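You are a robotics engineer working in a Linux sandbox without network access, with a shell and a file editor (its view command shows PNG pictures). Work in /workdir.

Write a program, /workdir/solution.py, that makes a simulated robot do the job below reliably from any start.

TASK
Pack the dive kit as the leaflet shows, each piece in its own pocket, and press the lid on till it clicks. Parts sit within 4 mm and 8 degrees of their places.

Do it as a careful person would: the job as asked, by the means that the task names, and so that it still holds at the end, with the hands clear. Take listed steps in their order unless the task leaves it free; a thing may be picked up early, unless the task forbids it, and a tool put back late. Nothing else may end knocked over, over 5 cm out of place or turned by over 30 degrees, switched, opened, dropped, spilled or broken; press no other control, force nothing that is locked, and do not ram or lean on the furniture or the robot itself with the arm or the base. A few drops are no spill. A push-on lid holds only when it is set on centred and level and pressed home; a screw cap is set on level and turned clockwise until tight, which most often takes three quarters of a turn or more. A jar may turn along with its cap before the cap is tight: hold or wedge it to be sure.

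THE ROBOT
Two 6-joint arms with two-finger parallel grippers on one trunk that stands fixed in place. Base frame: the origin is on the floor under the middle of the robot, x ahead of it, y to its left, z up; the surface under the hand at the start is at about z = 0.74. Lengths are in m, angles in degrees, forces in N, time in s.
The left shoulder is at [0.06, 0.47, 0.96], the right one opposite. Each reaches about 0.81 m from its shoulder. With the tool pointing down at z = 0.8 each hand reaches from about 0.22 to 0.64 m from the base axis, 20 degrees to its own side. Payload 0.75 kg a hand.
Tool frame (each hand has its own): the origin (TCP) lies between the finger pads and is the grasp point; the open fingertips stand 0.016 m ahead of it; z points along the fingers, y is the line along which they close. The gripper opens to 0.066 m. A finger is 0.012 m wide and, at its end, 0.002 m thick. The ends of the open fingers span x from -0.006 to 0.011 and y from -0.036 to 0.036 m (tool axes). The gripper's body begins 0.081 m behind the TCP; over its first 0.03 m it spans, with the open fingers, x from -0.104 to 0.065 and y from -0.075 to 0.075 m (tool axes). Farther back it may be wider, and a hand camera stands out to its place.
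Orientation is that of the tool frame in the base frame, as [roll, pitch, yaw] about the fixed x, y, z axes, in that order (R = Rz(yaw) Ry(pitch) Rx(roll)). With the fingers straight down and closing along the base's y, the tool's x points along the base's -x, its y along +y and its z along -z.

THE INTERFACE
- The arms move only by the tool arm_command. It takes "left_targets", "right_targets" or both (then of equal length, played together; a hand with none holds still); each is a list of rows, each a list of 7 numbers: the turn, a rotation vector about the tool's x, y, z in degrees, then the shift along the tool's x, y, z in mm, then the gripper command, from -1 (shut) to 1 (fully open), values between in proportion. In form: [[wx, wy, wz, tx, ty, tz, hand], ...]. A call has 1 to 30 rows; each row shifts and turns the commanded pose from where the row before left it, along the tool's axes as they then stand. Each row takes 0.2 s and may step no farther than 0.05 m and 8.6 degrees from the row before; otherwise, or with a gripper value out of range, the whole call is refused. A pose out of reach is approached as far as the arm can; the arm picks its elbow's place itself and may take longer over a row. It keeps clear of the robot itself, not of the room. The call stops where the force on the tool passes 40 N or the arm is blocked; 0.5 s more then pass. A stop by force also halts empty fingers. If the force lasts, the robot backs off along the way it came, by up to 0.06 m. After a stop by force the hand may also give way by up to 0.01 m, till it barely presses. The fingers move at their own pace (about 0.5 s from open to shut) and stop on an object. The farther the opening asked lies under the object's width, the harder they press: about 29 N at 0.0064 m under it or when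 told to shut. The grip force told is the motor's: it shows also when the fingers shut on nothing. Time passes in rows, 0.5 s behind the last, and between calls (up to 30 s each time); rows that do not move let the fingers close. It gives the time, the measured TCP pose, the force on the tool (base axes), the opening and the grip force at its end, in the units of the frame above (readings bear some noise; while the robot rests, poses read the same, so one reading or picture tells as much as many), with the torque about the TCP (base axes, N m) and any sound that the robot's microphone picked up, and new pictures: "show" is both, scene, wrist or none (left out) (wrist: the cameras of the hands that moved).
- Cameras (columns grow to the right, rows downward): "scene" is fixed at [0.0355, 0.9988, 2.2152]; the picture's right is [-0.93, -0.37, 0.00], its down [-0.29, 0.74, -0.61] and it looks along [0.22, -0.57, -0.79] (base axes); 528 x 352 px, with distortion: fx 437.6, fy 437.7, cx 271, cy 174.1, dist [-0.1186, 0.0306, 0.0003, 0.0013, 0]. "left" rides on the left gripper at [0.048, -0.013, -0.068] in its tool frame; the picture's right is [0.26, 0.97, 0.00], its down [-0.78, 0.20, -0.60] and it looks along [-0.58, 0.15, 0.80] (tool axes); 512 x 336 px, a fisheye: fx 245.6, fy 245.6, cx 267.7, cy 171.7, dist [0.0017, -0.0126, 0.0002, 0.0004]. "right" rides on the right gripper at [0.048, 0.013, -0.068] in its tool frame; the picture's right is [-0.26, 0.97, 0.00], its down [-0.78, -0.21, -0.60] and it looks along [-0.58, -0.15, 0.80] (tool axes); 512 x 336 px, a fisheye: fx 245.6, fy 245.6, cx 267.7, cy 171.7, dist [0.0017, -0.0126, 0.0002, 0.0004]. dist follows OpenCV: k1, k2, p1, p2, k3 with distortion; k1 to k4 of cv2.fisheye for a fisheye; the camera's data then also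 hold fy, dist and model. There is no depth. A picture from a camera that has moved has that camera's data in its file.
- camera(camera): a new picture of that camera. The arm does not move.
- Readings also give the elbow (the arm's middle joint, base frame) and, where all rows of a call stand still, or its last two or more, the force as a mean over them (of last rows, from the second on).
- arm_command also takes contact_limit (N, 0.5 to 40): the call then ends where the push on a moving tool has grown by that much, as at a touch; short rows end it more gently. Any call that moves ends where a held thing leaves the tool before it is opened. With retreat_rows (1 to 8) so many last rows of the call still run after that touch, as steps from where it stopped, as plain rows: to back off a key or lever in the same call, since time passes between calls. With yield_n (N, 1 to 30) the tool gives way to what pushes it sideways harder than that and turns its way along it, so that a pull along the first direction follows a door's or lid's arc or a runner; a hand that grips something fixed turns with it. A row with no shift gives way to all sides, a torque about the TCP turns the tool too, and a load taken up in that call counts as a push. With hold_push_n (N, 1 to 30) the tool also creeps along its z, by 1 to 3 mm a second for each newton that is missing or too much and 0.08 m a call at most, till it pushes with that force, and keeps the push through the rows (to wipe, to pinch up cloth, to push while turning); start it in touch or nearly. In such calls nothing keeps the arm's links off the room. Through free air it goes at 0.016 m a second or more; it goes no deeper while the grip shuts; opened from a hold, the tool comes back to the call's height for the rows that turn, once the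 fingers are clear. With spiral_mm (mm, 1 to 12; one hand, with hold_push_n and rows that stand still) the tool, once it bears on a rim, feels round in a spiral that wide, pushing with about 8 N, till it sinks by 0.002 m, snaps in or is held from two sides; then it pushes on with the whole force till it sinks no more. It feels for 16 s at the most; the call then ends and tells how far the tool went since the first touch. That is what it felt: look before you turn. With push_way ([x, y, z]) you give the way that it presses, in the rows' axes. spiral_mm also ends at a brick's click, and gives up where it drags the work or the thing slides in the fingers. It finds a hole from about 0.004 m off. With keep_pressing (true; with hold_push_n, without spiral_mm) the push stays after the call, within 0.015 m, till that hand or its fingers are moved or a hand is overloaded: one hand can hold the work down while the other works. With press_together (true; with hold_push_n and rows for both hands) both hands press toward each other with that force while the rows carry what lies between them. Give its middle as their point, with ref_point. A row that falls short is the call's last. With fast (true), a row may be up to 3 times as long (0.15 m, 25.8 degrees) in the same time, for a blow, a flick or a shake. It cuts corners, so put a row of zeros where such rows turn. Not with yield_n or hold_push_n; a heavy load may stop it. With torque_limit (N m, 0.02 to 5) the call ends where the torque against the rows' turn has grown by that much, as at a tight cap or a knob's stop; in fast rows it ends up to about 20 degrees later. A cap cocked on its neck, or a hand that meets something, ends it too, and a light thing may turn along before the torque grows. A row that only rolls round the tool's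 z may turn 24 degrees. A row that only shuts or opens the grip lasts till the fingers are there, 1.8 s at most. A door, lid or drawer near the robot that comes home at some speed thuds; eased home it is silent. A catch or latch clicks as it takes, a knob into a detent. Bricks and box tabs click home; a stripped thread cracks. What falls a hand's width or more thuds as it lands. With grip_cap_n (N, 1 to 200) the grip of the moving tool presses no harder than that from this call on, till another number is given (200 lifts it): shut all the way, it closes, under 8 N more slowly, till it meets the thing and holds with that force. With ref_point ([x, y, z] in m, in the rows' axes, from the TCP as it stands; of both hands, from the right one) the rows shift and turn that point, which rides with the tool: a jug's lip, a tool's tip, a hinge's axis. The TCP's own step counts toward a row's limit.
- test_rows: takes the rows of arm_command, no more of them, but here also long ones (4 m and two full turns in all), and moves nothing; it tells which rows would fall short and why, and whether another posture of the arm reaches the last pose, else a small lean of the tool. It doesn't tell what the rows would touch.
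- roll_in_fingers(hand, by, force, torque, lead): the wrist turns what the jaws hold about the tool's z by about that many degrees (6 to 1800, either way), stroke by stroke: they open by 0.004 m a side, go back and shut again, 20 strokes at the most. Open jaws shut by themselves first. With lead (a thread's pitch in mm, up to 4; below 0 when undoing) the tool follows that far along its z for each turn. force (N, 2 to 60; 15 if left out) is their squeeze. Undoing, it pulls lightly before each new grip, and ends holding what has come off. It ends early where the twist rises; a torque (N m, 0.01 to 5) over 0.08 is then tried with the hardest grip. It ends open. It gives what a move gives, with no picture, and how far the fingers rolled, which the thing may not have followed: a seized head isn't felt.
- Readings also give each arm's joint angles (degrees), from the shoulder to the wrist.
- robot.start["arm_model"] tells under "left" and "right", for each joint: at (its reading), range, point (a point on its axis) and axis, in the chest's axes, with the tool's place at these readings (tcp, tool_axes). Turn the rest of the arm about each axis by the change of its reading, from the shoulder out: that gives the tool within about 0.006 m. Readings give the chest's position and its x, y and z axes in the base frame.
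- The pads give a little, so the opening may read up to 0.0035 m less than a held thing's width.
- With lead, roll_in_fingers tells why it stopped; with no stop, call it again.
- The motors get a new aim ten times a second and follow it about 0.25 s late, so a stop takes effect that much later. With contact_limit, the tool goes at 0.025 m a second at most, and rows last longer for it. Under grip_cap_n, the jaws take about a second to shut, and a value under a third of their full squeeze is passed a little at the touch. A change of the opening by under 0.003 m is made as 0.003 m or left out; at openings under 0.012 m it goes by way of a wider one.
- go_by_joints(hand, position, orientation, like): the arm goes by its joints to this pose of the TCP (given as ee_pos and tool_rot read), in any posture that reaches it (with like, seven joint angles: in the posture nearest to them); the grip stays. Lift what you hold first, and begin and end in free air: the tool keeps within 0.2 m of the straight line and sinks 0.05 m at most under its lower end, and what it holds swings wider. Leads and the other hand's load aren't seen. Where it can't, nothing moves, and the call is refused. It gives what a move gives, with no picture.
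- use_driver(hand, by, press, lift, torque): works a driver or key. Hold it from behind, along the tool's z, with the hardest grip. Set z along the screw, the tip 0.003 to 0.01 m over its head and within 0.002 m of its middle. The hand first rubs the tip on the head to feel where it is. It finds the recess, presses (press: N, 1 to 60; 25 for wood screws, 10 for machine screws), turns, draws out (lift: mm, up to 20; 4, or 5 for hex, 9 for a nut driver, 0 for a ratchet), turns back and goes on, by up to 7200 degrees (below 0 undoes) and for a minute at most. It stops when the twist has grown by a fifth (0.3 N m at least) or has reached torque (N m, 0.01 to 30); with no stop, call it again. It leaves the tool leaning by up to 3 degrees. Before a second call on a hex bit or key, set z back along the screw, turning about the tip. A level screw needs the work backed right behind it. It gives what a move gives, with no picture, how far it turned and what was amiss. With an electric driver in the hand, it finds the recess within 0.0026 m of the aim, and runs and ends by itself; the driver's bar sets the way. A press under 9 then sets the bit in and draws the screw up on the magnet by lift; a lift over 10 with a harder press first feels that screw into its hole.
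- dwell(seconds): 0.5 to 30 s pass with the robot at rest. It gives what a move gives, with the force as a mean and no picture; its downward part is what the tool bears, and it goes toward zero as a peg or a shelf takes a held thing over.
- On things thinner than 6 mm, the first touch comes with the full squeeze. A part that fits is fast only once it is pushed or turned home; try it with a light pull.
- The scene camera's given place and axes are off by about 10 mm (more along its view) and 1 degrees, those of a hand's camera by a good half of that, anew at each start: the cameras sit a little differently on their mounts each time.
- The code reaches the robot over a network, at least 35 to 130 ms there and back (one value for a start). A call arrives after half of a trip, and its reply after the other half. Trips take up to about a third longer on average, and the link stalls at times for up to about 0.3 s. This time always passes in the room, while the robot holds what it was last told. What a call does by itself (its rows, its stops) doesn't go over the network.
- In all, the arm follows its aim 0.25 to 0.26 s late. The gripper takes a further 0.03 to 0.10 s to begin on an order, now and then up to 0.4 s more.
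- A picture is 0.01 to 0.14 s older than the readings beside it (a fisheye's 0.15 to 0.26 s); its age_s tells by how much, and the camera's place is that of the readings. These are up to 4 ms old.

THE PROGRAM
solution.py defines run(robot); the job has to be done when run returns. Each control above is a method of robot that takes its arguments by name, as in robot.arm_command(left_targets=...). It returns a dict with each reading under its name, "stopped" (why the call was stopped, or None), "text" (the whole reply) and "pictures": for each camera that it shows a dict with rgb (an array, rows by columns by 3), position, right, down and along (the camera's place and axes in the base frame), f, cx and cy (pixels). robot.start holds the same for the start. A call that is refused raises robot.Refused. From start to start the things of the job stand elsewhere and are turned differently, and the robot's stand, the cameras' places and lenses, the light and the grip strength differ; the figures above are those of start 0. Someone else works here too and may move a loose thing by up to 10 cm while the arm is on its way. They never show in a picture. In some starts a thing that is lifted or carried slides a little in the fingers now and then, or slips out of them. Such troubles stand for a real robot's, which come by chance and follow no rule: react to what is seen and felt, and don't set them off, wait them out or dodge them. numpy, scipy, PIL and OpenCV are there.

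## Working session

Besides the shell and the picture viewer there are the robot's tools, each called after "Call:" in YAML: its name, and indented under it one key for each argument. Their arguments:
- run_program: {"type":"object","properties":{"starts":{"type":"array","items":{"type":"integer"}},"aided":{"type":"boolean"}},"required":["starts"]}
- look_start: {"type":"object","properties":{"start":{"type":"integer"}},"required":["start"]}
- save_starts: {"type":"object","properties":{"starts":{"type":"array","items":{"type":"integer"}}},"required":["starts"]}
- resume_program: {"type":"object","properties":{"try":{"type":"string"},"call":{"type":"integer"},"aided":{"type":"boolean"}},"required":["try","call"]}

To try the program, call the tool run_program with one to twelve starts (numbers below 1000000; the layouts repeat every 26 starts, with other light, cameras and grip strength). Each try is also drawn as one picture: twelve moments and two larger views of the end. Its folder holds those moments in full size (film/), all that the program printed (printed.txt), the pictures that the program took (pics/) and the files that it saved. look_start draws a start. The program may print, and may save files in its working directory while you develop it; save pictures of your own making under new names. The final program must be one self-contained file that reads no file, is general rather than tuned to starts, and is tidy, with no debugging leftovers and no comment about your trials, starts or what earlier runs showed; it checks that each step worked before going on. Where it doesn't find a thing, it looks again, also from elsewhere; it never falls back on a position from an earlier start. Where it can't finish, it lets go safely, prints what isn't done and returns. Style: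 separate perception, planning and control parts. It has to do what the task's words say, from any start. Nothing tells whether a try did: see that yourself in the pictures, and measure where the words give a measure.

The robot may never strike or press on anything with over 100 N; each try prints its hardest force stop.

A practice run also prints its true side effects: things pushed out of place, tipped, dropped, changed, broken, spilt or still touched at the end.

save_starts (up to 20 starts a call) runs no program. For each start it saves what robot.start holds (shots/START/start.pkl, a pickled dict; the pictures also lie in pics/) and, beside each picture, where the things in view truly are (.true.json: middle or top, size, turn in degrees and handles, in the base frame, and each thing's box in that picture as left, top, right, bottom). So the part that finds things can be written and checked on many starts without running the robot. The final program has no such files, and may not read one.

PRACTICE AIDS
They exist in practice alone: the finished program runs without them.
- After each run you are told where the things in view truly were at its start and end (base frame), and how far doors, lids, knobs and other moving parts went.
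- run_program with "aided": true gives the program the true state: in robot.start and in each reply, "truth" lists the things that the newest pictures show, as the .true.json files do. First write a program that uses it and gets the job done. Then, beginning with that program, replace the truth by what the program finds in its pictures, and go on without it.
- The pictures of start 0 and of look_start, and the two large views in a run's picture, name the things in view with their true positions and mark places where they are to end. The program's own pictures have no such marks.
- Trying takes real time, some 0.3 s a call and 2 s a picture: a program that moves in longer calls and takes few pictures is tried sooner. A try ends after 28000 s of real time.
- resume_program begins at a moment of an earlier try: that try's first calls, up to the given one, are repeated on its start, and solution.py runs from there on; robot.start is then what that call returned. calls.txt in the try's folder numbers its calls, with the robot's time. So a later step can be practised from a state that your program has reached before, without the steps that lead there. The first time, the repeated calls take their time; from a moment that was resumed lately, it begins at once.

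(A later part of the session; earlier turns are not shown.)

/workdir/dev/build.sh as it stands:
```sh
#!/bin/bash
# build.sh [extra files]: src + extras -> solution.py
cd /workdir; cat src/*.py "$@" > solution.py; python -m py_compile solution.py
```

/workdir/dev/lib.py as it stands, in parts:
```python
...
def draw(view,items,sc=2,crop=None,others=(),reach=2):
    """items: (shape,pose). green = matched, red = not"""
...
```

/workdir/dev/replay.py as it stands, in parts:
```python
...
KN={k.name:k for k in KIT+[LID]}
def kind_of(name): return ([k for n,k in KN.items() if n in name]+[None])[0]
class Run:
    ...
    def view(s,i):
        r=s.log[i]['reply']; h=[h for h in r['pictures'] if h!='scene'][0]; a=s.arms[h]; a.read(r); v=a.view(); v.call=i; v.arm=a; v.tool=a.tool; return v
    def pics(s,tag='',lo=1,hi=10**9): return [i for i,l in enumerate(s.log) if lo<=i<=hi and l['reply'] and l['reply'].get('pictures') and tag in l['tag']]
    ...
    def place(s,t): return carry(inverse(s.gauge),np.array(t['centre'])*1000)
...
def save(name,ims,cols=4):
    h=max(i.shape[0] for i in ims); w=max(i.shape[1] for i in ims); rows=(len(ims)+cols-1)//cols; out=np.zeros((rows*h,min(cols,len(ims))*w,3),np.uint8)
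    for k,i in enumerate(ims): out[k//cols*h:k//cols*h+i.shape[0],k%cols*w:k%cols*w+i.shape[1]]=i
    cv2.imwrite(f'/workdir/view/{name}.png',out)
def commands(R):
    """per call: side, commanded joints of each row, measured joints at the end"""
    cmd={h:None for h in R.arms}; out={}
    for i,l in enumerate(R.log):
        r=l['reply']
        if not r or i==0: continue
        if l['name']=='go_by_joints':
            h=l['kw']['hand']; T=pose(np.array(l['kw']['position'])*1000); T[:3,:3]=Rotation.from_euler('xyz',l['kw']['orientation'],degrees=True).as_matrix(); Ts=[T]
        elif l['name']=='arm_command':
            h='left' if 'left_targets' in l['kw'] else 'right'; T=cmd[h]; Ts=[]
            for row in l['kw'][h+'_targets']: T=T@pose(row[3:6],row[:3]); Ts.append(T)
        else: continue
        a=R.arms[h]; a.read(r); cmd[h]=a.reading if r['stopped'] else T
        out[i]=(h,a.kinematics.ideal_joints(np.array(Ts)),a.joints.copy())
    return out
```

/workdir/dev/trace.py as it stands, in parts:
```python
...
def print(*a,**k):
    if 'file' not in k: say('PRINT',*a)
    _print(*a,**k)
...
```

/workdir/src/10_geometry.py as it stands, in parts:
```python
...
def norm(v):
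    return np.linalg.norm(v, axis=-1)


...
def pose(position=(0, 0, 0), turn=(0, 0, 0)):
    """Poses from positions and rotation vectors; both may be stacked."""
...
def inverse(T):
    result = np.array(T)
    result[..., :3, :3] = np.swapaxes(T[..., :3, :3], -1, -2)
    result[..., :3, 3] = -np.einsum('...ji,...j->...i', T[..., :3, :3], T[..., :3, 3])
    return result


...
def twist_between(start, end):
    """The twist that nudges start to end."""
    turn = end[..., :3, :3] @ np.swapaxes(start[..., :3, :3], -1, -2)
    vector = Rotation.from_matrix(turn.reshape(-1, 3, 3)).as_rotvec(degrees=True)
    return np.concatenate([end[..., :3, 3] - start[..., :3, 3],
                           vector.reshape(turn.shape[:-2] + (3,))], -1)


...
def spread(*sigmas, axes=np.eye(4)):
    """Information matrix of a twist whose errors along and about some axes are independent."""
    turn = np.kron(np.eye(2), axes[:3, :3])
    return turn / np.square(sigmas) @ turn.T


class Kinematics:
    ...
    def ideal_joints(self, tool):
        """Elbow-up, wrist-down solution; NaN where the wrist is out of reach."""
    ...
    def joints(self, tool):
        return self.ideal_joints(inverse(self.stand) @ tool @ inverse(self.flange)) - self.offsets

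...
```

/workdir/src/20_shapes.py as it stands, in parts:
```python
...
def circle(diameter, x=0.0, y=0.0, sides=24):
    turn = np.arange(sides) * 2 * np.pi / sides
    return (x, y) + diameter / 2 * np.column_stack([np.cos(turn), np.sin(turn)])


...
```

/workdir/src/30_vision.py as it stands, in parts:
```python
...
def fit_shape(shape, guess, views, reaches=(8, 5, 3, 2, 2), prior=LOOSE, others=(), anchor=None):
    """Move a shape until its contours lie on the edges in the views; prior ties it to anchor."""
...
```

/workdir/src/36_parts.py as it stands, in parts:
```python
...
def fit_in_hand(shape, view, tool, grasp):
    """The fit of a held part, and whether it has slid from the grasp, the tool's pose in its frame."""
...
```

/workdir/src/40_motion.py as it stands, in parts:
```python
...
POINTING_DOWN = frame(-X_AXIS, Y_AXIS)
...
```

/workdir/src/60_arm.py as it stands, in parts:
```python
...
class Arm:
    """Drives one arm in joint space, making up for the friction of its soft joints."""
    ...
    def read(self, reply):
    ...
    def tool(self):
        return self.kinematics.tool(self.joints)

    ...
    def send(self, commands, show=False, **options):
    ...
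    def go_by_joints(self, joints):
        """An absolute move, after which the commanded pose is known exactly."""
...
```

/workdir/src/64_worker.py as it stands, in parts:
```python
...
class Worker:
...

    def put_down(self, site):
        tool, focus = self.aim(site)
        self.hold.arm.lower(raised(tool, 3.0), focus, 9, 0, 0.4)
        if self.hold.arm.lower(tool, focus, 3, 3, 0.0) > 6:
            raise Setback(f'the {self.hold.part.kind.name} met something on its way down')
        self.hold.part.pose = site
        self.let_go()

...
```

```bash
cd /workdir/dev; cat > u9.py <<'EOF'
from replay import *
R=Run(sys.argv[1]); C=commands(R); last={}
lo,hi=int(sys.argv[2]),int(sys.argv[3])
for i in sorted(C):
    h,c,q=C[i]
    if h in last and lo<=i<=hi:
        c0,q0=last[h]; k=R.arms[h].kinematics
        print(i,h[0],R.log[i]['tag'][4:12].ljust(8),len(c),'dcmd',(c[-1]-c0).round(2),'dq',(q-q0).round(2),'lag',(q-c[-1]).round(2),'dtool',twist_between(k.tool(q0),k.tool(q))[:3].round(1))
    last[h]=(c[-1],q)
EOF
python u9.py 017 735 752 | sed 's/  */ /g';  python u9.py 017 298 320| sed 's/  */ /g'
```

```text
735 r pick 7 dcmd [ 0.02 -6.15 0.75 0.75 2.93 -2.64] dq [ 0.06 -3.22 0.69 0.16 2.93 -2.1 ] lag [0.04 3.14 0.23 0.07 0.05 0.31] dtool [-0.6 -3.5 29.3]
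736 r bring_ov 23 dcmd [-42.04 1.75 -11.15 67.48 -21.85 7.82] dq [-42.01 -1.12 -11.12 67.27 -21.88 7.63] lag [ 0.07 0.28 0.25 -0.15 0.02 0.12] dtool [230.6 -74.2 38.7]
737 r bring_ov 1 dcmd [-0. 0. -0. -0. 0. 0.] dq [-0. -0.01 0.1 0.02 -0.08 -0.05] lag [ 0.06 0.27 0.35 -0.12 -0.06 0.07] dtool [-0.1 -0.1 -0.4]
738 r insert/l 2 dcmd [ 0.08 1.05 -1.22 -0.3 -0.37 0.37] dq [ 0.01 1.03 -0.43 -0.46 -0.3 0.34] lag [ 0. 0.24 1.14 -0.28 0.01 0.04] dtool [ 1.1 -0.9 -9. ]
739 r insert/l 2 dcmd [-0.26 0.75 0.6 0.88 -1.02 -1.1 ] dq [-0.18 0.91 -0.11 0.95 -0.83 -1.05] lag [ 0.08 0.4 0.43 -0.2 0.2 0.09] dtool [ 1.5 0.6 -7.5]
740 r insert/l 2 dcmd [ 0.12 0.27 -0.11 0.43 -0.17 -0.23] dq [-0.03 0.18 0.17 0.27 -0.15 -0.14] lag [-0.07 0.31 0.71 -0.36 0.22 0.18] dtool [-0.6 -0.1 -2.6]
741 r insert/s 2 dcmd [-0.03 0.09 0.17 0.35 -0.33 -0.24] dq [ 0.03 0.08 -0.11 0.73 -0.28 -0.52] lag [-0.01 0.3 0.43 0.01 0.27 -0.1 ] dtool [0.3 2.4 0.9]
742 r insert/s 2 dcmd [ 0.03 -1.11 -0.11 -0.36 0.16 0.47] dq [ 0. 0.18 0.03 -0.7 -0. 0.8 ] lag [-0.04 1.6 0.57 -0.33 0.11 0.23] dtool [ 0.2 -2. -3.1]
743 r insert/s 2 dcmd [ 0. 0.18 0.03 0.41 -0.27 -0.51] dq [-0. 0. -0.27 0.34 -0.04 -0.48] lag [-0.04 1.41 0.27 -0.41 0.34 0.26] dtool [0.8 1.4 2.1]
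744 r insert/s 2 dcmd [-0. 0. -0.27 -0.06 0.58 0.39] dq [ 0.03 0.01 -0.05 0.12 0.19 -0.02] lag [-0.01 1.42 0.48 -0.24 -0.05 -0.15] dtool [-0.7 0.5 0.2]
745 r insert/s 2 dcmd [ 0.03 0.01 -0.05 -0.29 0.01 0.15] dq [ 0. -0.05 0.11 0.15 -0.08 -0.03] lag [-0.03 1.36 0.64 0.21 -0.13 -0.33] dtool [-0.2 0.3 0.2]
746 r insert/s 2 dcmd [ 0. -0.05 0.11 -0.11 -0.1 0.07] dq [-0.03 0.02 -0.05 -0.49 0.04 0.03] lag [-0.06 1.43 0.49 -0.17 0.01 -0.37] dtool [ 0.7 -1.4 -0.5]
747 r insert/s 2 dcmd [-0.03 0.02 -0.05 0.3 0.12 0.05] dq [-0.02 0. 0.02 0.1 -0. 0.35] lag [-0.06 1.42 0.55 -0.36 -0.11 -0.07] dtool [-0. -0. -0.]
748 r insert/s 2 dcmd [-0.02 0. 0.02 0.15 0.01 -0.37] dq [ 0.04 0.02 -0.06 -0.02 0.02 0.06] lag [ 0. 1.43 0.48 -0.54 -0.11 0.36] dtool [-0.1 0.4 0.1]
749 r insert/l 2 dcmd [ 0.04 1.42 0.51 0.11 -0.74 -0.28] dq [ 0.03 -0. 0.73 0.63 -1.17 -0.69] lag [-0. 0.01 0.69 -0.02 -0.54 -0.05] dtool [ 0.1 1.2 -2.7]
750 r insert/l 2 dcmd [ 0.03 0.16 0.16 -0.01 -0.78 -0.36] dq [-0.01 0.1 -0.16 0.12 0.03 0.02] lag [-0.05 -0.04 0.37 0.11 0.27 0.33] dtool [ 0.3 0.4 -0. ]
751 r insert/l 2 dcmd [-0.01 0.47 -0.16 0.09 -0.14 -0.13] dq [-0.01 0.12 -0.12 0.19 -0.24 -0.32] lag [-0.04 -0.39 0.42 0.21 0.17 0.15] dtool [ 0.8 0.7 -0.1]
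752 r bring_ov 11 dcmd [ 0.05 -3.26 0.21 -0.82 2.74 1.62] dq [ 0.07 -2.64 -0.03 -1.12 2.88 1.32] lag [-0.03 0.23 0.17 -0.09 0.32 -0.15] dtool [-3.5 -1.5 25.6]
298 r pick 7 dcmd [-0.08 -6.08 -1. -0.04 5.7 -0.08] dq [-0.09 -5.09 -0.64 -0.03 5.91 -0. ] lag [ 0.04 2.13 0.69 0.02 -0.09 -0.13] dtool [-1.2 -0.1 35.7]
299 r bring_ov 30 dcmd [ 45.95 22.12 -54.07 -0.72 28.68 205.83] dq [ 45.6 20.12 -53.64 -0.69 28.53 205.29] lag [-0.31 0.14 1.12 0.05 -0.23 -0.67] dtool [ 66.4 388.2 80.6]
300 r bring_ov 10 dcmd [ 9.03 9.56 -8.81 -0.1 3.33 41.12] dq [ 9.35 9.76 -9.96 -0.11 3.92 41.88] lag [ 0. 0.34 -0.03 0.03 0.35 0.09] dtool [-48.4 77.3 -43.3]
301 r bring_ov 1 dcmd [-0. 0. 0. -0. 0. -0.] dq [ 0.01 0.28 -0.11 -0.05 0.04 0.02] lag [ 0.01 0.63 -0.14 -0.01 0.39 0.11] dtool [-0.1 -0.2 -2.2]
302 r insert/l 2 dcmd [-0.33 0.6 -0.36 0.49 -0.35 -0.29] dq [-0.17 0.54 -0.19 0.38 -0.02 -0.24] lag [ 0.16 0.57 0.03 -0.12 0.72 0.15] dtool [ 0.2 -0.4 -4.3]
303 r insert/l 2 dcmd [ 0.13 0.59 0.43 0.1 -0.67 -0.12] dq [-0. 0.09 0.91 0.02 -1.65 -0. ] lag [ 0.03 0.07 0.51 -0.2 -0.25 0.27] dtool [ 0.9 1.1 -5.6]
304 r insert/l 2 dcmd [-0. 0.48 0.09 0.05 -0.84 -0.08] dq [ 0.02 1.06 -0.16 -0.05 -0.05 0.03] lag [ 0.05 0.66 0.26 -0.29 0.54 0.38] dtool [-1. -1.1 -9.7]
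305 r insert/l 2 dcmd [ 0.02 -0.95 0.46 0.03 -0.54 -0.07] dq [ 0.01 -0.11 0.22 0.06 -0.81 -0.36] lag [ 0.04 1.5 0.02 -0.26 0.27 0.09] dtool [ 1.2 1.7 -0.1]
306 r insert/s 2 dcmd [ 0.01 1.28 -0.38 0. -0.09 0.3 ] dq [ 0.01 0.18 -0.19 0.12 -0.44 0.36] lag [ 0.05 0.4 0.21 -0.15 -0.09 0.14] dtool [ 1. 1.8 -0.7]
307 r insert/s 2 dcmd [ 0.01 -1.17 0.56 -0.21 0.23 -0.3 ] dq [-0.02 0.09 0.1 0.19 0.37 -0.35] lag [ 0.01 1.66 -0.25 0.24 0.05 0.09] dtool [-1.7 -1.2 -1.4]
308 r insert/s 2 dcmd [-0.02 0.09 -0.53 -0.05 0.21 0.26] dq [ 0.03 -0. 0.01 -0.14 -0. 0.06] lag [ 0.06 1.57 0.29 0.16 -0.16 -0.11] dtool [ 0.1 -0.2 -0.1]
309 r insert/s 2 dcmd [ 0.03 -0. 0.01 -0.1 0. 0.07] dq [-0.01 -0.02 0.04 -0. -0.02 -0.01] lag [ 0.03 1.55 0.32 0.26 -0.19 -0.18] dtool [ 0. -0.1 0. ]
310 r insert/s 2 dcmd [-0.01 -0.02 0.04 -0.04 -0.03 0.03] dq [0. 0. 0. 0. 0. 0.] lag [ 0.04 1.57 0.28 0.3 -0.16 -0.22] dtool [0. 0. 0.]
311 r insert/s 2 dcmd [-0. 0. -0. -0.05 0.01 0.04] dq [0. 0. 0. 0. 0. 0.] lag [ 0.04 1.57 0.28 0.35 -0.17 -0.26] dtool [0. 0. 0.]
312 r insert/s 2 dcmd [ 0. 0. 0. -0.05 0.01 0.04] dq [-0.01 0.01 -0.05 -0. 0.03 -0. ] lag [ 0.03 1.58 0.23 0.4 -0.16 -0.3 ] dtool [0.1 0. 0.1]
313 r insert/s 2 dcmd [-0.01 0.01 -0.05 -0.04 0.07 0.03] dq [-0.07 -0.01 -0.04 -0.23 0.48 0.31] lag [-0.04 1.56 0.24 0.21 0.26 -0.02] dtool [ 0.1 -2.1 0.3]
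314 r insert/l 2 dcmd [-0.07 1.34 0.62 0.39 -0.97 -0.43] dq [ 0.04 0.31 0.34 0.08 -1.22 -0.25] lag [ 0.08 0.53 -0.03 -0.1 0.01 0.16] dtool [ 0.8 1.9 -4.8]
315 r insert/l 2 dcmd [ 0.04 0.3 0.37 -0.1 -0.71 0.14] dq [ 0. 0.47 -0.08 -0.01 -0.37 -0.22] lag [ 0.04 0.7 -0.48 -0. 0.34 -0.2 ] dtool [ 0.4 0.4 -4.2]
316 r insert/l 2 dcmd [ 0. -0.86 0.36 -0.01 -0.66 0.17] dq [-0.02 -0.04 0.87 0.02 -0.99 0.32] lag [ 0.01 1.52 0.02 0.02 0.02 -0.05] dtool [-0.3 -0.6 -4. ]
317 r insert/l 2 dcmd [-0.02 1.22 -0.26 0.06 0.06 -0.28] dq [ 0.01 -0.01 -0. 0. 0.01 0.01] lag [ 0.05 0.29 0.28 -0.04 -0.03 0.25] dtool [-0.1 0.1 0.1]
318 r insert/l 2 dcmd [ 0.01 0.4 -0. -0.04 -0.59 0.02] dq [-0.02 0.22 -0.37 0.06 0.07 -0.03] lag [ 0.01 0.11 -0.09 0.06 0.63 0.19] dtool [ 0.7 0.7 -0.3]
319 r insert/l 2 dcmd [-0.02 0.14 0.47 0.05 -0.27 -0.04] dq [ 0.02 -0.04 0.08 -0.08 -0.11 0.03] lag [ 0.06 -0.07 -0.48 -0.07 0.79 0.26] dtool [ 0.1 0. -0.1]
320 r let_go 1 dcmd [ 0.02 -1.63 -0.76 -0.27 0.65 0.29] dq [ 0.01 0.01 0.01 0. -0.01 0.01] lag [ 0.05 1.57 0.29 0.2 0.13 -0.02] dtool [-0.1 0.1 -0.1]
```

```bash
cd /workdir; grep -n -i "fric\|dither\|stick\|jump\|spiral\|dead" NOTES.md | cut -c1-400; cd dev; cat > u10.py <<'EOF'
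from replay import *
R=Run(sys.argv[1]); C=commands(R); last={}; D={'left':[],'right':[]}
for i in sorted(C):
    h,c,q=C[i]; tag=R.log[i]['tag']
    if h in last and len(c)<=3 and R.log[i]['name']=='arm_command' and ('pick' in tag or 'insert' in tag or 'put_down' in tag) and not 127<=i<=163:
        c0,q0=last[h]; D[h].append((c[-1]-q0,q-q0))
    last[h]=(c[-1],q)
import pickle
ims=[]
for h in D:
    A=np.array(D[h]); print(h,len(A))
    for j in range(6):
        im=np.full((300,300,3),255,np.uint8); s=100 if j!=1 else 50
        for g in np.arange(-3,3.1,0.5): cv2.line(im,(int(150+g*s),0),(int(150+g*s),299),(220,220,220) if g else (0,0,0)); cv2.line(im,(0,int(150+g*s)),(299,int(150+g*s)),(220,220,220) if g else (0,0,0))
        cv2.line(im,(0,300),(300,0),(200,200,255))
        for x,y in A[:,:,j]: cv2.circle(im,(int(150+x*s),int(150-y*s)),1,(200,0,0),-1)
        cv2.putText(im,f'{h} j{j+1}',(5,15),0,0.5,(0,0,0)); ims.append(im)
save('a',ims,6)
EOF
python u10.py 017
```

```text
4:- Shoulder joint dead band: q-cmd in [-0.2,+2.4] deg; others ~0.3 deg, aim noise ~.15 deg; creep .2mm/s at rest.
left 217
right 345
```

View /workdir/view/a.png

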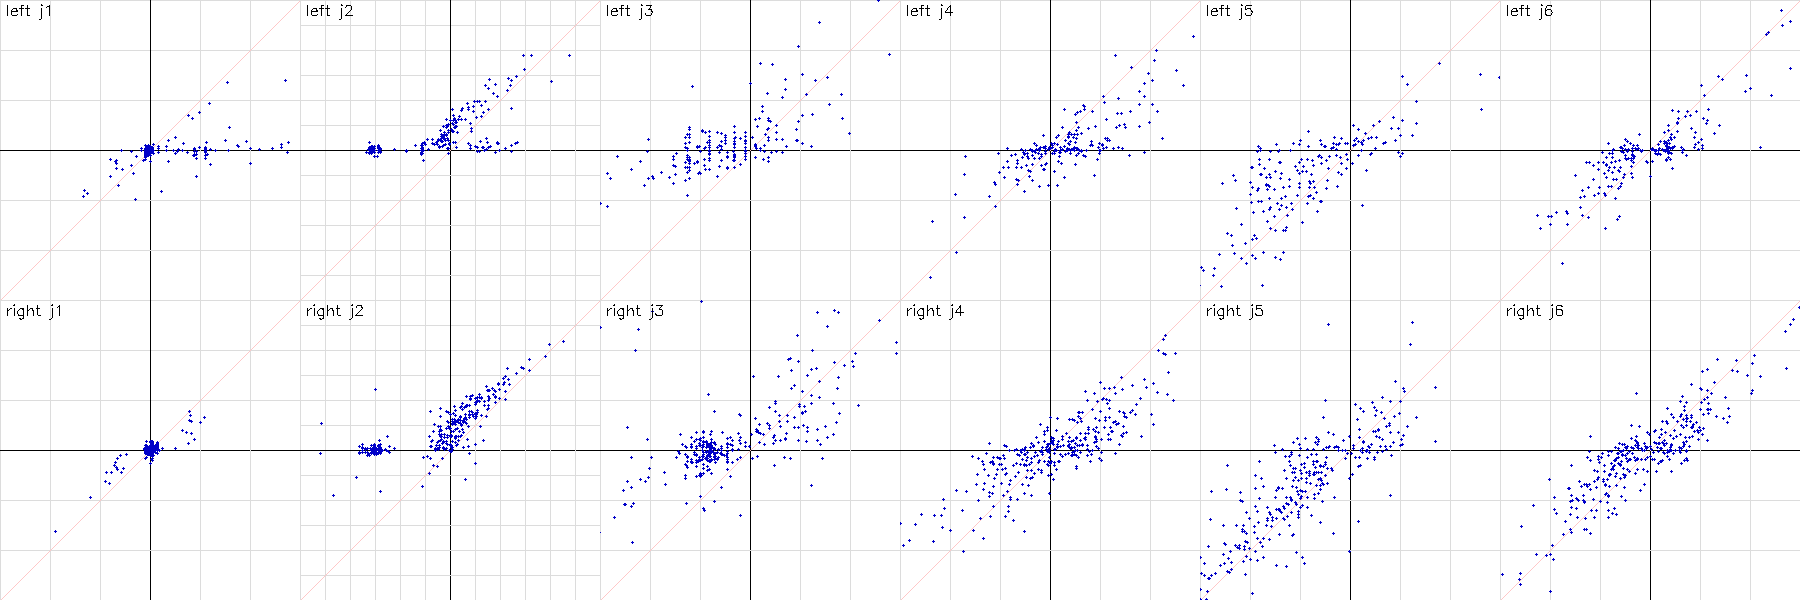

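```bash
cd /workdir; cat > dev/e10.py <<'EOF'


def run(robot):
    np.set_printoptions(suppress=True, precision=2, linewidth=200)
    out=open('out.txt','w')
    for side in ('left','right'):
        a=Arm(robot,side); s=a.kinematics.sign
        q=a.kinematics.ideal_joints(pose((470,-150*s,960),(0,-20,0))@POINTING_DOWN)
        for name,step,n in (('zero',0,3),('creep.01',0.01,30),('creep.03',0.03,12),('creep.1',0.1,4),('one.4',0.4,1),('one.15',0.15,1),('one.05',0.05,1)):
            a.go_by_joints(q); a.send([a.command+np.eye(6)[1]*d for d in (1,2,3,3,3)]); D=[]
            for k in range(8):
                q0=a.joints.copy(); t0=a.tool
                a.send([a.command+np.eye(6)[1]*step*(i+1) for i in range(n)]+[a.command+np.eye(6)[1]*step*n]); D.append(a.joints-q0)
            D=np.array(D); print(side,name,'mean',D.mean(0),'sd',D.std(0),'j2',D[:,1],file=out,flush=True)
        a.go_by_joints(q); a.send([a.command+np.eye(6)[1]*d for d in (1,2,3,3,3)]); D=[]
        for k in range(8):
            q0=a.joints.copy(); a.go_by_joints(a.command+np.eye(6)[1]*0.4); D.append(a.joints-q0)
        D=np.array(D); print(side,'gbj','mean',D.mean(0),'sd',D.std(0),'j2',D[:,1],file=out,flush=True)
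        a.go_by_joints(a.home)
EOF
dev/build.sh dev/e10.py
```

```text
(no output)
```

Call:
run_program:
  starts: [27,6,17]
  aided: true

```text
start 27: the program ran to its end; ended at 327 s after 178 calls; force stops 0; side effects: none; picture: runs/018_start27/film.png
truly, at the start (base frame, m): silver housing middle [0.701, -0.397, 0.764], turned 42.0 degrees; kit camera middle [0.496, -0.542, 0.755], turned -170.0 degrees; twin charger middle [0.587, -0.387, 0.762], turned -49.0 degrees; yellow float middle [0.352, -0.225, 0.762], turned 159.0 degrees; green dive light middle [0.684, -0.247, 0.755], turned -178.0 degrees; blue buckle middle [0.417, -0.528, 0.753], turned 102.0 degrees; blue buckle middle [0.353, -0.352, 0.761], turned 132.0 degrees; red filter middle [0.5, -0.21, 0.774], turned 0.0 degrees; purple filter middle [0.5, -0.24, 0.774], turned 0.0 degrees; orange filter middle [0.5, -0.18, 0.774], turned 0.0 degrees; white battery middle [0.65, -0.48, 0.757], turned 166.0 degrees; white battery middle [0.5, -0.315, 0.769], turned 0.0 degrees; white battery middle [0.5, -0.345, 0.769], turned 0.0 degrees; black knob screw middle [0.471, -0.407, 0.761], turned 17.0 degrees; black knob screw middle [0.576, -0.29, 0.761], turned 71.0 degrees; clear case lid middle [0.476, 0.349, 0.779], turned 35.0 degrees
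truly, at the end (base frame, m): silver housing middle [0.701, -0.397, 0.764], turned 42.0 degrees; kit camera middle [0.496, -0.542, 0.755], turned -170.0 degrees; twin charger middle [0.587, -0.387, 0.762], turned -49.0 degrees; yellow float middle [0.352, -0.225, 0.762], turned 159.0 degrees; green dive light middle [0.684, -0.247, 0.755], turned -178.0 degrees; blue buckle middle [0.417, -0.528, 0.753], turned 102.0 degrees; blue buckle middle [0.353, -0.352, 0.761], turned 132.0 degrees; red filter middle [0.5, -0.21, 0.774], turned 0.0 degrees; purple filter middle [0.5, -0.24, 0.774], turned 0.0 degrees; orange filter middle [0.5, -0.18, 0.774], turned 0.0 degrees; white battery middle [0.65, -0.48, 0.757], turned 166.0 degrees; white battery middle [0.5, -0.315, 0.769], turned 0.0 degrees; white battery middle [0.5, -0.345, 0.769], turned 0.0 degrees; black knob screw middle [0.471, -0.407, 0.761], turned 17.0 degrees; black knob screw middle [0.576, -0.29, 0.761], turned 71.0 degrees; clear case lid middle [0.476, 0.349, 0.779], turned 35.0 degrees

start 6: the program ran to its end; ended at 323 s after 178 calls; force stops 0; side effects: none; picture: runs/018_start6/film.png
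truly, at the start (base frame, m): silver housing middle [0.669, -0.184, 0.766], turned -93.0 degrees; kit camera middle [0.336, -0.159, 0.763], turned 161.0 degrees; twin charger middle [0.624, -0.433, 0.762], turned -136.0 degrees; yellow float middle [0.362, -0.299, 0.762], turned -31.0 degrees; green dive light middle [0.437, -0.527, 0.755], turned -74.0 degrees; blue buckle middle [0.344, -0.546, 0.753], turned 37.0 degrees; blue buckle middle [0.645, -0.268, 0.761], turned -161.0 degrees; red filter middle [0.5, -0.21, 0.774], turned 0.0 degrees; purple filter middle [0.5, -0.24, 0.774], turned 0.0 degrees; orange filter middle [0.5, -0.18, 0.774], turned 0.0 degrees; white battery middle [0.551, -0.317, 0.765], turned 98.0 degrees; white battery middle [0.448, -0.328, 0.765], turned 134.0 degrees; white battery middle [0.5, -0.345, 0.769], turned 0.0 degrees; black knob screw middle [0.408, -0.191, 0.761], turned -112.0 degrees; black knob screw middle [0.567, -0.175, 0.761], turned 30.0 degrees; clear case lid middle [0.523, 0.341, 0.779], turned 179.0 degrees
truly, at the end (base frame, m): silver housing middle [0.669, -0.184, 0.766], turned -93.0 degrees; kit camera middle [0.336, -0.159, 0.763], turned 161.0 degrees; twin charger middle [0.624, -0.433, 0.762], turned -136.0 degrees; yellow float middle [0.362, -0.299, 0.762], turned -31.0 degrees; green dive light middle [0.437, -0.527, 0.755], turned -74.0 degrees; blue buckle middle [0.344, -0.546, 0.753], turned 37.0 degrees; blue buckle middle [0.645, -0.268, 0.761], turned -161.0 degrees; red filter middle [0.5, -0.21, 0.774], turned 0.0 degrees; purple filter middle [0.5, -0.24, 0.774], turned 0.0 degrees; orange filter middle [0.5, -0.18, 0.774], turned 0.0 degrees; white battery middle [0.551, -0.317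, 0.765], turned 98.0 degrees; white battery middle [0.448, -0.328, 0.765], turned 134.0 degrees; white battery middle [0.5, -0.345, 0.769], turned 0.0 degrees; black knob screw middle [0.408, -0.191, 0.761], turned -112.0 degrees; black knob screw middle [0.567, -0.175, 0.761], turned 30.0 degrees; clear case lid middle [0.523, 0.341, 0.779], turned 179.0 degrees

start 17: the program ran to its end; ended at 332 s after 178 calls; force stops 0; side effects: none; picture: runs/018_start17/film.png
truly, at the start (base frame, m): silver housing middle [0.58, -0.224, 0.768], turned -166.0 degrees; kit camera middle [0.588, -0.369, 0.763], turned 36.0 degrees; twin charger middle [0.576, -0.471, 0.762], turned -21.0 degrees; yellow float middle [0.362, -0.277, 0.762], turned 71.0 degrees; green dive light middle [0.475, -0.591, 0.755], turned -36.0 degrees; blue buckle middle [0.588, -0.553, 0.753], turned -132.0 degrees; blue buckle middle [0.32, -0.398, 0.761], turned -129.0 degrees; red filter middle [0.45, -0.26, 0.774], turned 0.0 degrees; purple filter middle [0.45, -0.29, 0.774], turned 0.0 degrees; orange filter middle [0.45, -0.23, 0.774], turned 0.0 degrees; white battery middle [0.275, -0.518, 0.757], turned -18.0 degrees; white battery middle [0.45, -0.365, 0.769], turned 0.0 degrees; white battery middle [0.481, -0.45, 0.753], turned 1.0 degrees; black knob screw middle [0.49, -0.51, 0.761], turned 105.0 degrees; black knob screw middle [0.276, -0.308, 0.761], turned 17.0 degrees; clear case lid middle [0.415, 0.296, 0.779], turned -8.0 degrees
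truly, at the end (base frame, m): silver housing middle [0.58, -0.224, 0.768], turned -166.0 degrees; kit camera middle [0.588, -0.369, 0.763], turned 36.0 degrees; twin charger middle [0.576, -0.471, 0.762], turned -21.0 degrees; yellow float middle [0.362, -0.277, 0.762], turned 71.0 degrees; green dive light middle [0.475, -0.591, 0.755], turned -36.0 degrees; blue buckle middle [0.588, -0.553, 0.753], turned -132.0 degrees; blue buckle middle [0.32, -0.398, 0.761], turned -129.0 degrees; red filter middle [0.45, -0.26, 0.774], turned 0.0 degrees; purple filter middle [0.45, -0.29, 0.774], turned 0.0 degrees; orange filter middle [0.45, -0.23, 0.774], turned 0.0 degrees; white battery middle [0.275, -0.518, 0.757], turned -18.0 degrees; white battery middle [0.45, -0.365, 0.769], turned 0.0 degrees; white battery middle [0.481, -0.45, 0.753], turned 1.0 degrees; black knob screw middle [0.49, -0.51, 0.761], turned 105.0 degrees; black knob screw middle [0.276, -0.308, 0.761], turned 17.0 degrees; clear case lid middle [0.415, 0.296, 0.779], turned -8.0 degrees
```

```bash
cd /workdir; ls -la --time-style=full-iso runs/018*/solution.py runs/018*/out.txt | cut -c30-; cat runs/018*/out.txt | sed 's/  */ /g'
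```

```text
90 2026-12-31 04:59:49.940678270 +0000 runs/018_start17/out.txt
13 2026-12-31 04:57:26.082161018 +0000 runs/018_start17/solution.py
98 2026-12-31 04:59:49.556678256 +0000 runs/018_start27/out.txt
13 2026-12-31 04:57:26.015717442 +0000 runs/018_start27/solution.py
16 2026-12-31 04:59:50.488678290 +0000 runs/018_start6/out.txt
13 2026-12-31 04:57:25.981425774 +0000 runs/018_start6/solution.py
left zero mean [-0. 0.04 0.01 -0.01 -0.01 0. ] sd [0.02 0.05 0.06 0.05 0.06 0.04] j2 [-0.01 -0. 0.14 0.05 0.03 0.03 0.06 -0. ]
left creep.01 mean [-0.07 0.5 -0.31 0.02 0.2 -0.03] sd [0.04 0.2 0.25 0.15 0.3 0.16] j2 [0.16 0.7 0.8 0.37 0.67 0.5 0.5 0.31]
left creep.03 mean [ 0. 0.4 0.06 -0.02 -0.07 -0.01] sd [0.02 0.21 0.11 0.14 0.27 0.06] j2 [0.6 0.23 0.17 0.78 0.46 0.23 0.21 0.53]
left creep.1 mean [ 0. 0.34 -0. -0. -0.02 0.01] sd [0.02 0.2 0.08 0.09 0.2 0.03] j2 [0.1 0.54 0.47 0.26 0.56 0.12 0.58 0.11]
left one.4 mean [ 0. 0.41 0.01 -0.02 0. 0.02] sd [0.03 0.13 0.07 0.1 0.12 0.07] j2 [0.37 0.54 0.23 0.56 0.29 0.51 0.27 0.53]
left one.15 mean [ 0.01 0.16 -0. -0.01 0.02 0.01] sd [0.02 0.15 0.09 0.06 0.11 0.06] j2 [0.05 0.03 0.5 0.05 0.05 0.22 0.23 0.15]
left one.05 mean [-0. 0.04 0.01 -0.01 0.01 -0.01] sd [0.01 0.04 0.05 0.05 0.06 0.04] j2 [0.06 0.01 0.03 0.14 0.02 0.01 0.07 0. ]
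left gbj mean [ 0.01 0.4 0.01 -0.02 0. 0.02] sd [0.04 0.18 0.07 0.11 0.22 0.07] j2 [0.24 0.64 0.09 0.39 0.62 0.43 0.25 0.51]
right zero mean [ 0. 0.03 -0.05 0. 0.02 0.01] sd [0.01 0.02 0.04 0.01 0.03 0.03] j2 [0.04 0.02 0.07 0.03 0.01 0.03 0.02 0.01]
right creep.01 mean [-0.06 0.55 -0.33 0.05 0.25 -0.04] sd [0.05 0.15 0.23 0.11 0.24 0.11] j2 [0.31 0.64 0.43 0.7 0.74 0.56 0.37 0.61]
right creep.03 mean [ 0.01 0.41 0.06 -0.04 -0.1 -0.02] sd [0.02 0.11 0.11 0.13 0.19 0.3 ] j2 [0.55 0.22 0.46 0.36 0.45 0.33 0.57 0.35]
right creep.1 mean [-0. 0.39 -0.01 -0.01 0.04 0.04] sd [0.01 0.15 0.07 0.09 0.31 0.09] j2 [0.43 0.19 0.35 0.41 0.33 0.57 0.21 0.66]
right one.4 mean [ 0. 0.43 0. -0.03 0.01 0.01] sd [0.03 0.16 0.04 0.12 0.18 0.15] j2 [0.39 0.34 0.45 0.47 0.53 0.12 0.39 0.72]
right one.15 mean [ 0. 0.18 -0. -0.02 0.01 0.03] sd [0.03 0.19 0.06 0.1 0.13 0.12] j2 [ 0.53 0. 0.14 0.33 -0. 0.06 0.38 -0.01]
right one.05 mean [-0. 0.05 0.01 0.04 0. -0.07] sd [0.02 0.09 0.06 0.1 0.16 0.23] j2 [ 0.01 0.01 0. 0.09 -0.01 0.07 0.28 -0.03]
right gbj mean [ 0.01 0.44 -0.01 -0.01 0.02 0.04] sd [0.03 0.09 0.06 0.06 0.15 0.04] j2 [0.62 0.39 0.47 0.37 0.5 0.28 0.45 0.42]
left zero mean [-0.01 0.02 0.03 0.01 -0.02 -0.01] sd [0.02 0.02 0.03 0.07 0.04 0.07] j2 [ 0.04 0.05 -0.01 -0.01 0.06 0.01 0.02 0.01]
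left creep.01 mean [-0.07 0.58 -0.36 0.01 0.28 -0.06] sd [0.06 0.09 0.14 0.11 0.23 0.09] j2 [0.7 0.63 0.39 0.57 0.57 0.6 0.55 0.63]
left creep.03 mean [ 0.01 0.37 0.06 -0.05 -0.09 -0.01] sd [0.04 0.14 0.07 0.09 0.12 0.18] j2 [0.32 0.29 0.4 0.22 0.71 0.38 0.34 0.28]
left creep.1 mean [-0. 0.34 0.01 -0.03 -0.02 0.02] sd [0.02 0.18 0.05 0.05 0.18 0.07] j2 [0.3 0.11 0.5 0.23 0.65 0.22 0.5 0.19]
left one.4 mean [-0. 0.42 0. 0.01 0. -0.02] sd [0.03 0.14 0.05 0.07 0.13 0.05] j2 [0.33 0.37 0.39 0.4 0.49 0.6 0.13 0.61]
left one.15 mean [ 0.01 0.15 0.02 -0.04 -0.02 0.04] sd [0.02 0.1 0.09 0.04 0.11 0.08] j2 [0.05 0.07 0.12 0.11 0.2 0.27 0.34 0.06]
left one.05 mean [ 0. 0.08 0. -0.01 0.03 -0.01] sd [0.02 0.16 0.11 0.05 0.25 0.08] j2 [ 0.04 0.05 0. -0.04 0.04 0.5 0.03 0.01]
left gbj mean [-0. 0.41 -0. -0.04 0.01 0.03] sd [0.02 0.09 0.11 0.06 0.15 0.06] j2 [0.44 0.4 0.41 0.32 0.5 0.51 0.23 0.49]
right zero mean [ 0. 0.02 -0.05 0. 0.01 -0. ] sd [0. 0.03 0.05 0.01 0.07 0.01] j2 [ 0.06 0.04 -0.04 0.03 0.04 0.02 0.03 0.02]
right creep.01 mean [-0.06 0.56 -0.36 0.03 0.26 -0.01] sd [0.07 0.1 0.16 0.16 0.2 0.17] j2 [0.63 0.53 0.4 0.66 0.53 0.65 0.64 0.42]
right creep.03 mean [ 0.01 0.42 0.09 -0.05 -0.1 -0.02] sd [0.04 0.11 0.11 0.18 0.18 0.23] j2 [0.48 0.6 0.32 0.27 0.48 0.55 0.34 0.33]
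right creep.1 mean [ 0. 0.35 0. -0.02 -0.01 0.06] sd [0.02 0.11 0.1 0.15 0.11 0.08] j2 [0.35 0.14 0.46 0.33 0.41 0.44 0.24 0.45]
right one.4 mean [ 0.01 0.43 -0.02 -0.03 0.03 0.04] sd [0.02 0.21 0.11 0.22 0.21 0.11] j2 [0.43 0.6 0.02 0.69 0.54 0.24 0.33 0.57]
right one.15 mean [-0. 0.12 0.02 -0. -0.04 -0.01] sd [0.02 0.12 0.05 0.06 0.18 0.05] j2 [0.03 0.01 0.13 0.35 0.03 0.01 0.22 0.2 ]
right one.05 mean [-0. 0.01 0.03 0.01 -0.03 -0.01] sd [0.02 0.04 0.08 0.03 0.06 0.04] j2 [ 0. 0.07 -0.02 -0.02 0.02 -0.03 -0.02 0.08]
right gbj mean [ 0.01 0.39 0. -0.02 -0.01 0.04] sd [0.03 0.14 0.06 0.17 0.12 0.13] j2 [0.17 0.62 0.34 0.42 0.47 0.21 0.47 0.46]
left zero mean [-0.01 0.03 0.01 0.01 -0.02 -0.01] sd [0.01 0.04 0.08 0.03 0.08 0.04] j2 [ 0.01 -0.03 0.09 0.05 0. 0.01 0.03 0.05]
left creep.01 mean [-0.06 0.55 -0.34 0.01 0.22 -0.04] sd [0.04 0.1 0.22 0.06 0.25 0.24] j2 [0.51 0.41 0.59 0.69 0.55 0.71 0.55 0.43]
left creep.03 mean [ 0.01 0.43 0.07 -0.04 -0.06 -0.01] sd [0.03 0.15 0.06 0.1 0.14 0.14] j2 [0.6 0.33 0.17 0.51 0.4 0.49 0.32 0.64]
left creep.1 mean [ 0. 0.36 0. 0. -0.03 0.01] sd [0.04 0.17 0.08 0.09 0.06 0.1 ] j2 [0.1 0.61 0.26 0.47 0.24 0.43 0.17 0.56]
left one.4 mean [-0. 0.4 0. -0.01 -0.03 0.01] sd [0.02 0.18 0.05 0.17 0.12 0.08] j2 [0.41 0.34 0.34 0.65 0.2 0.54 0.13 0.62]
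left one.15 mean [ 0. 0.15 0.01 0.01 -0.01 -0.01] sd [0.01 0.16 0.03 0.04 0.16 0.04] j2 [-0.01 0.45 0.07 0.11 0.09 0.41 0.1 0.01]
left one.05 mean [ 0. 0.09 -0.02 0.01 0.04 -0.02] sd [0.02 0.18 0.11 0.06 0.22 0.1 ] j2 [ 0.05 0.01 0.04 0.04 0.01 0.05 -0.05 0.56]
left gbj mean [-0. 0.4 -0. 0. -0.01 -0. ] sd [0.02 0.14 0.07 0.06 0.1 0.06] j2 [0.3 0.55 0.15 0.42 0.34 0.38 0.64 0.38]
right zero mean [ 0. 0.03 -0.05 0. 0.03 0.01] sd [0.01 0.02 0.03 0.01 0.02 0.03] j2 [ 0.07 0.04 0.04 -0.01 0.03 0.03 0.02 0.01]
right creep.01 mean [-0.06 0.61 -0.39 0.03 0.33 -0.02] sd [0.07 0.2 0.2 0.12 0.26 0.12] j2 [0.91 0.46 0.74 0.55 0.51 0.29 0.55 0.87]
right creep.03 mean [ 0.01 0.42 0.07 -0.08 -0.1 0.04] sd [0.03 0.14 0.03 0.06 0.15 0.11] j2 [0.55 0.36 0.49 0.32 0.18 0.59 0.34 0.56]
right creep.1 mean [ 0. 0.42 -0.02 -0.02 -0.01 0.03] sd [0.02 0.11 0.06 0.16 0.19 0.07] j2 [0.44 0.6 0.32 0.43 0.34 0.3 0.37 0.59]
right one.4 mean [-0. 0.43 -0.02 -0. 0.02 0. ] sd [0.02 0.22 0.06 0.08 0.27 0.08] j2 [ 0.41 0.6 -0. 0.41 0.55 0.64 0.18 0.63]
right one.15 mean [ 0.01 0.15 0.01 -0.04 -0.04 0.02] sd [0.01 0.16 0.06 0.04 0.27 0.08] j2 [ 0.01 0.27 0.02 0.1 0.38 -0.03 0.39 0.03]
right one.05 mean [0.01 0.05 0.01 0.01 0.03 0.01] sd [0.02 0.07 0.06 0.04 0.16 0.09] j2 [-0.01 0.01 0.01 0.03 0.02 -0. 0.23 0.11]
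right gbj mean [-0. 0.4 0.01 -0.02 -0.02 0.03] sd [0.04 0.26 0.09 0.06 0.3 0.09] j2 [0.76 0.15 0.67 0.03 0.61 0.48 0.47 0.08]
```

```bash
cd /workdir/dev; cat >> replay.py <<'EOF'
def hand_cases(R):
    """(call, kind, view, tool, grasp, truth) for each in-hand fit"""
    out=[]
    for m in R.marks:
        if m['label']=='hand':
            i=R.pics(hi=m['call'])[-1]; v=R.view(i); R.arms[v.arm.side].read(R.log[m['call']]['reply']); k=KN[m['parts'][m['hold'][0]][0]]
            tool=v.arm.tool; P=tool@inverse(m['hold'][1]); T=[t for t in R.log[i]['reply'].get('truth',[]) if kind_of(t['name']) is k]
            out.append((m['call'],k,v,tool,m['hold'][1],min(T,key=lambda t:norm(R.place(t)-P[:3,3])) if T else None))
    return out
EOF
cat > u11.py <<'EOF'
from replay import *
R=Run('017'); ims=[]
for c,k,v,tool,g,t in hand_cases(R):
    if c in (59,202,549,640,687):
        steady=fit_shape(k.shape,tool@inverse(g),[v],(4,3,2,2),spread(0.8,0.5,0.6,1,1.2,1,axes=tool)); f,s=fit_in_hand(k.shape,v,tool,g)
        print(c,k.name,steady.quality,f.quality,s, norm(v.tool[:3,3]-tool[:3,3]))
        ims.append([draw(v,[(k.shape,P)],1.5,200) for P in (steady.pose,f.pose)])
save('a',[i[0] for i in ims]+[i[1] for i in ims],5)
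EOF
python u11.py
```

```text
59 housing 0.6151830875700863 0.8231032459664365 True 0.0
202 charger 0.514878400946337 0.7791145050076976 True 0.0
549 battery 0.6650011220133025 0.8208757924991007 True 0.0
640 battery 0.580184633997091 0.8984051319451137 True 0.5366397917692048
687 battery 0.4922045929895893 0.4922045929895893 False 0.0
```

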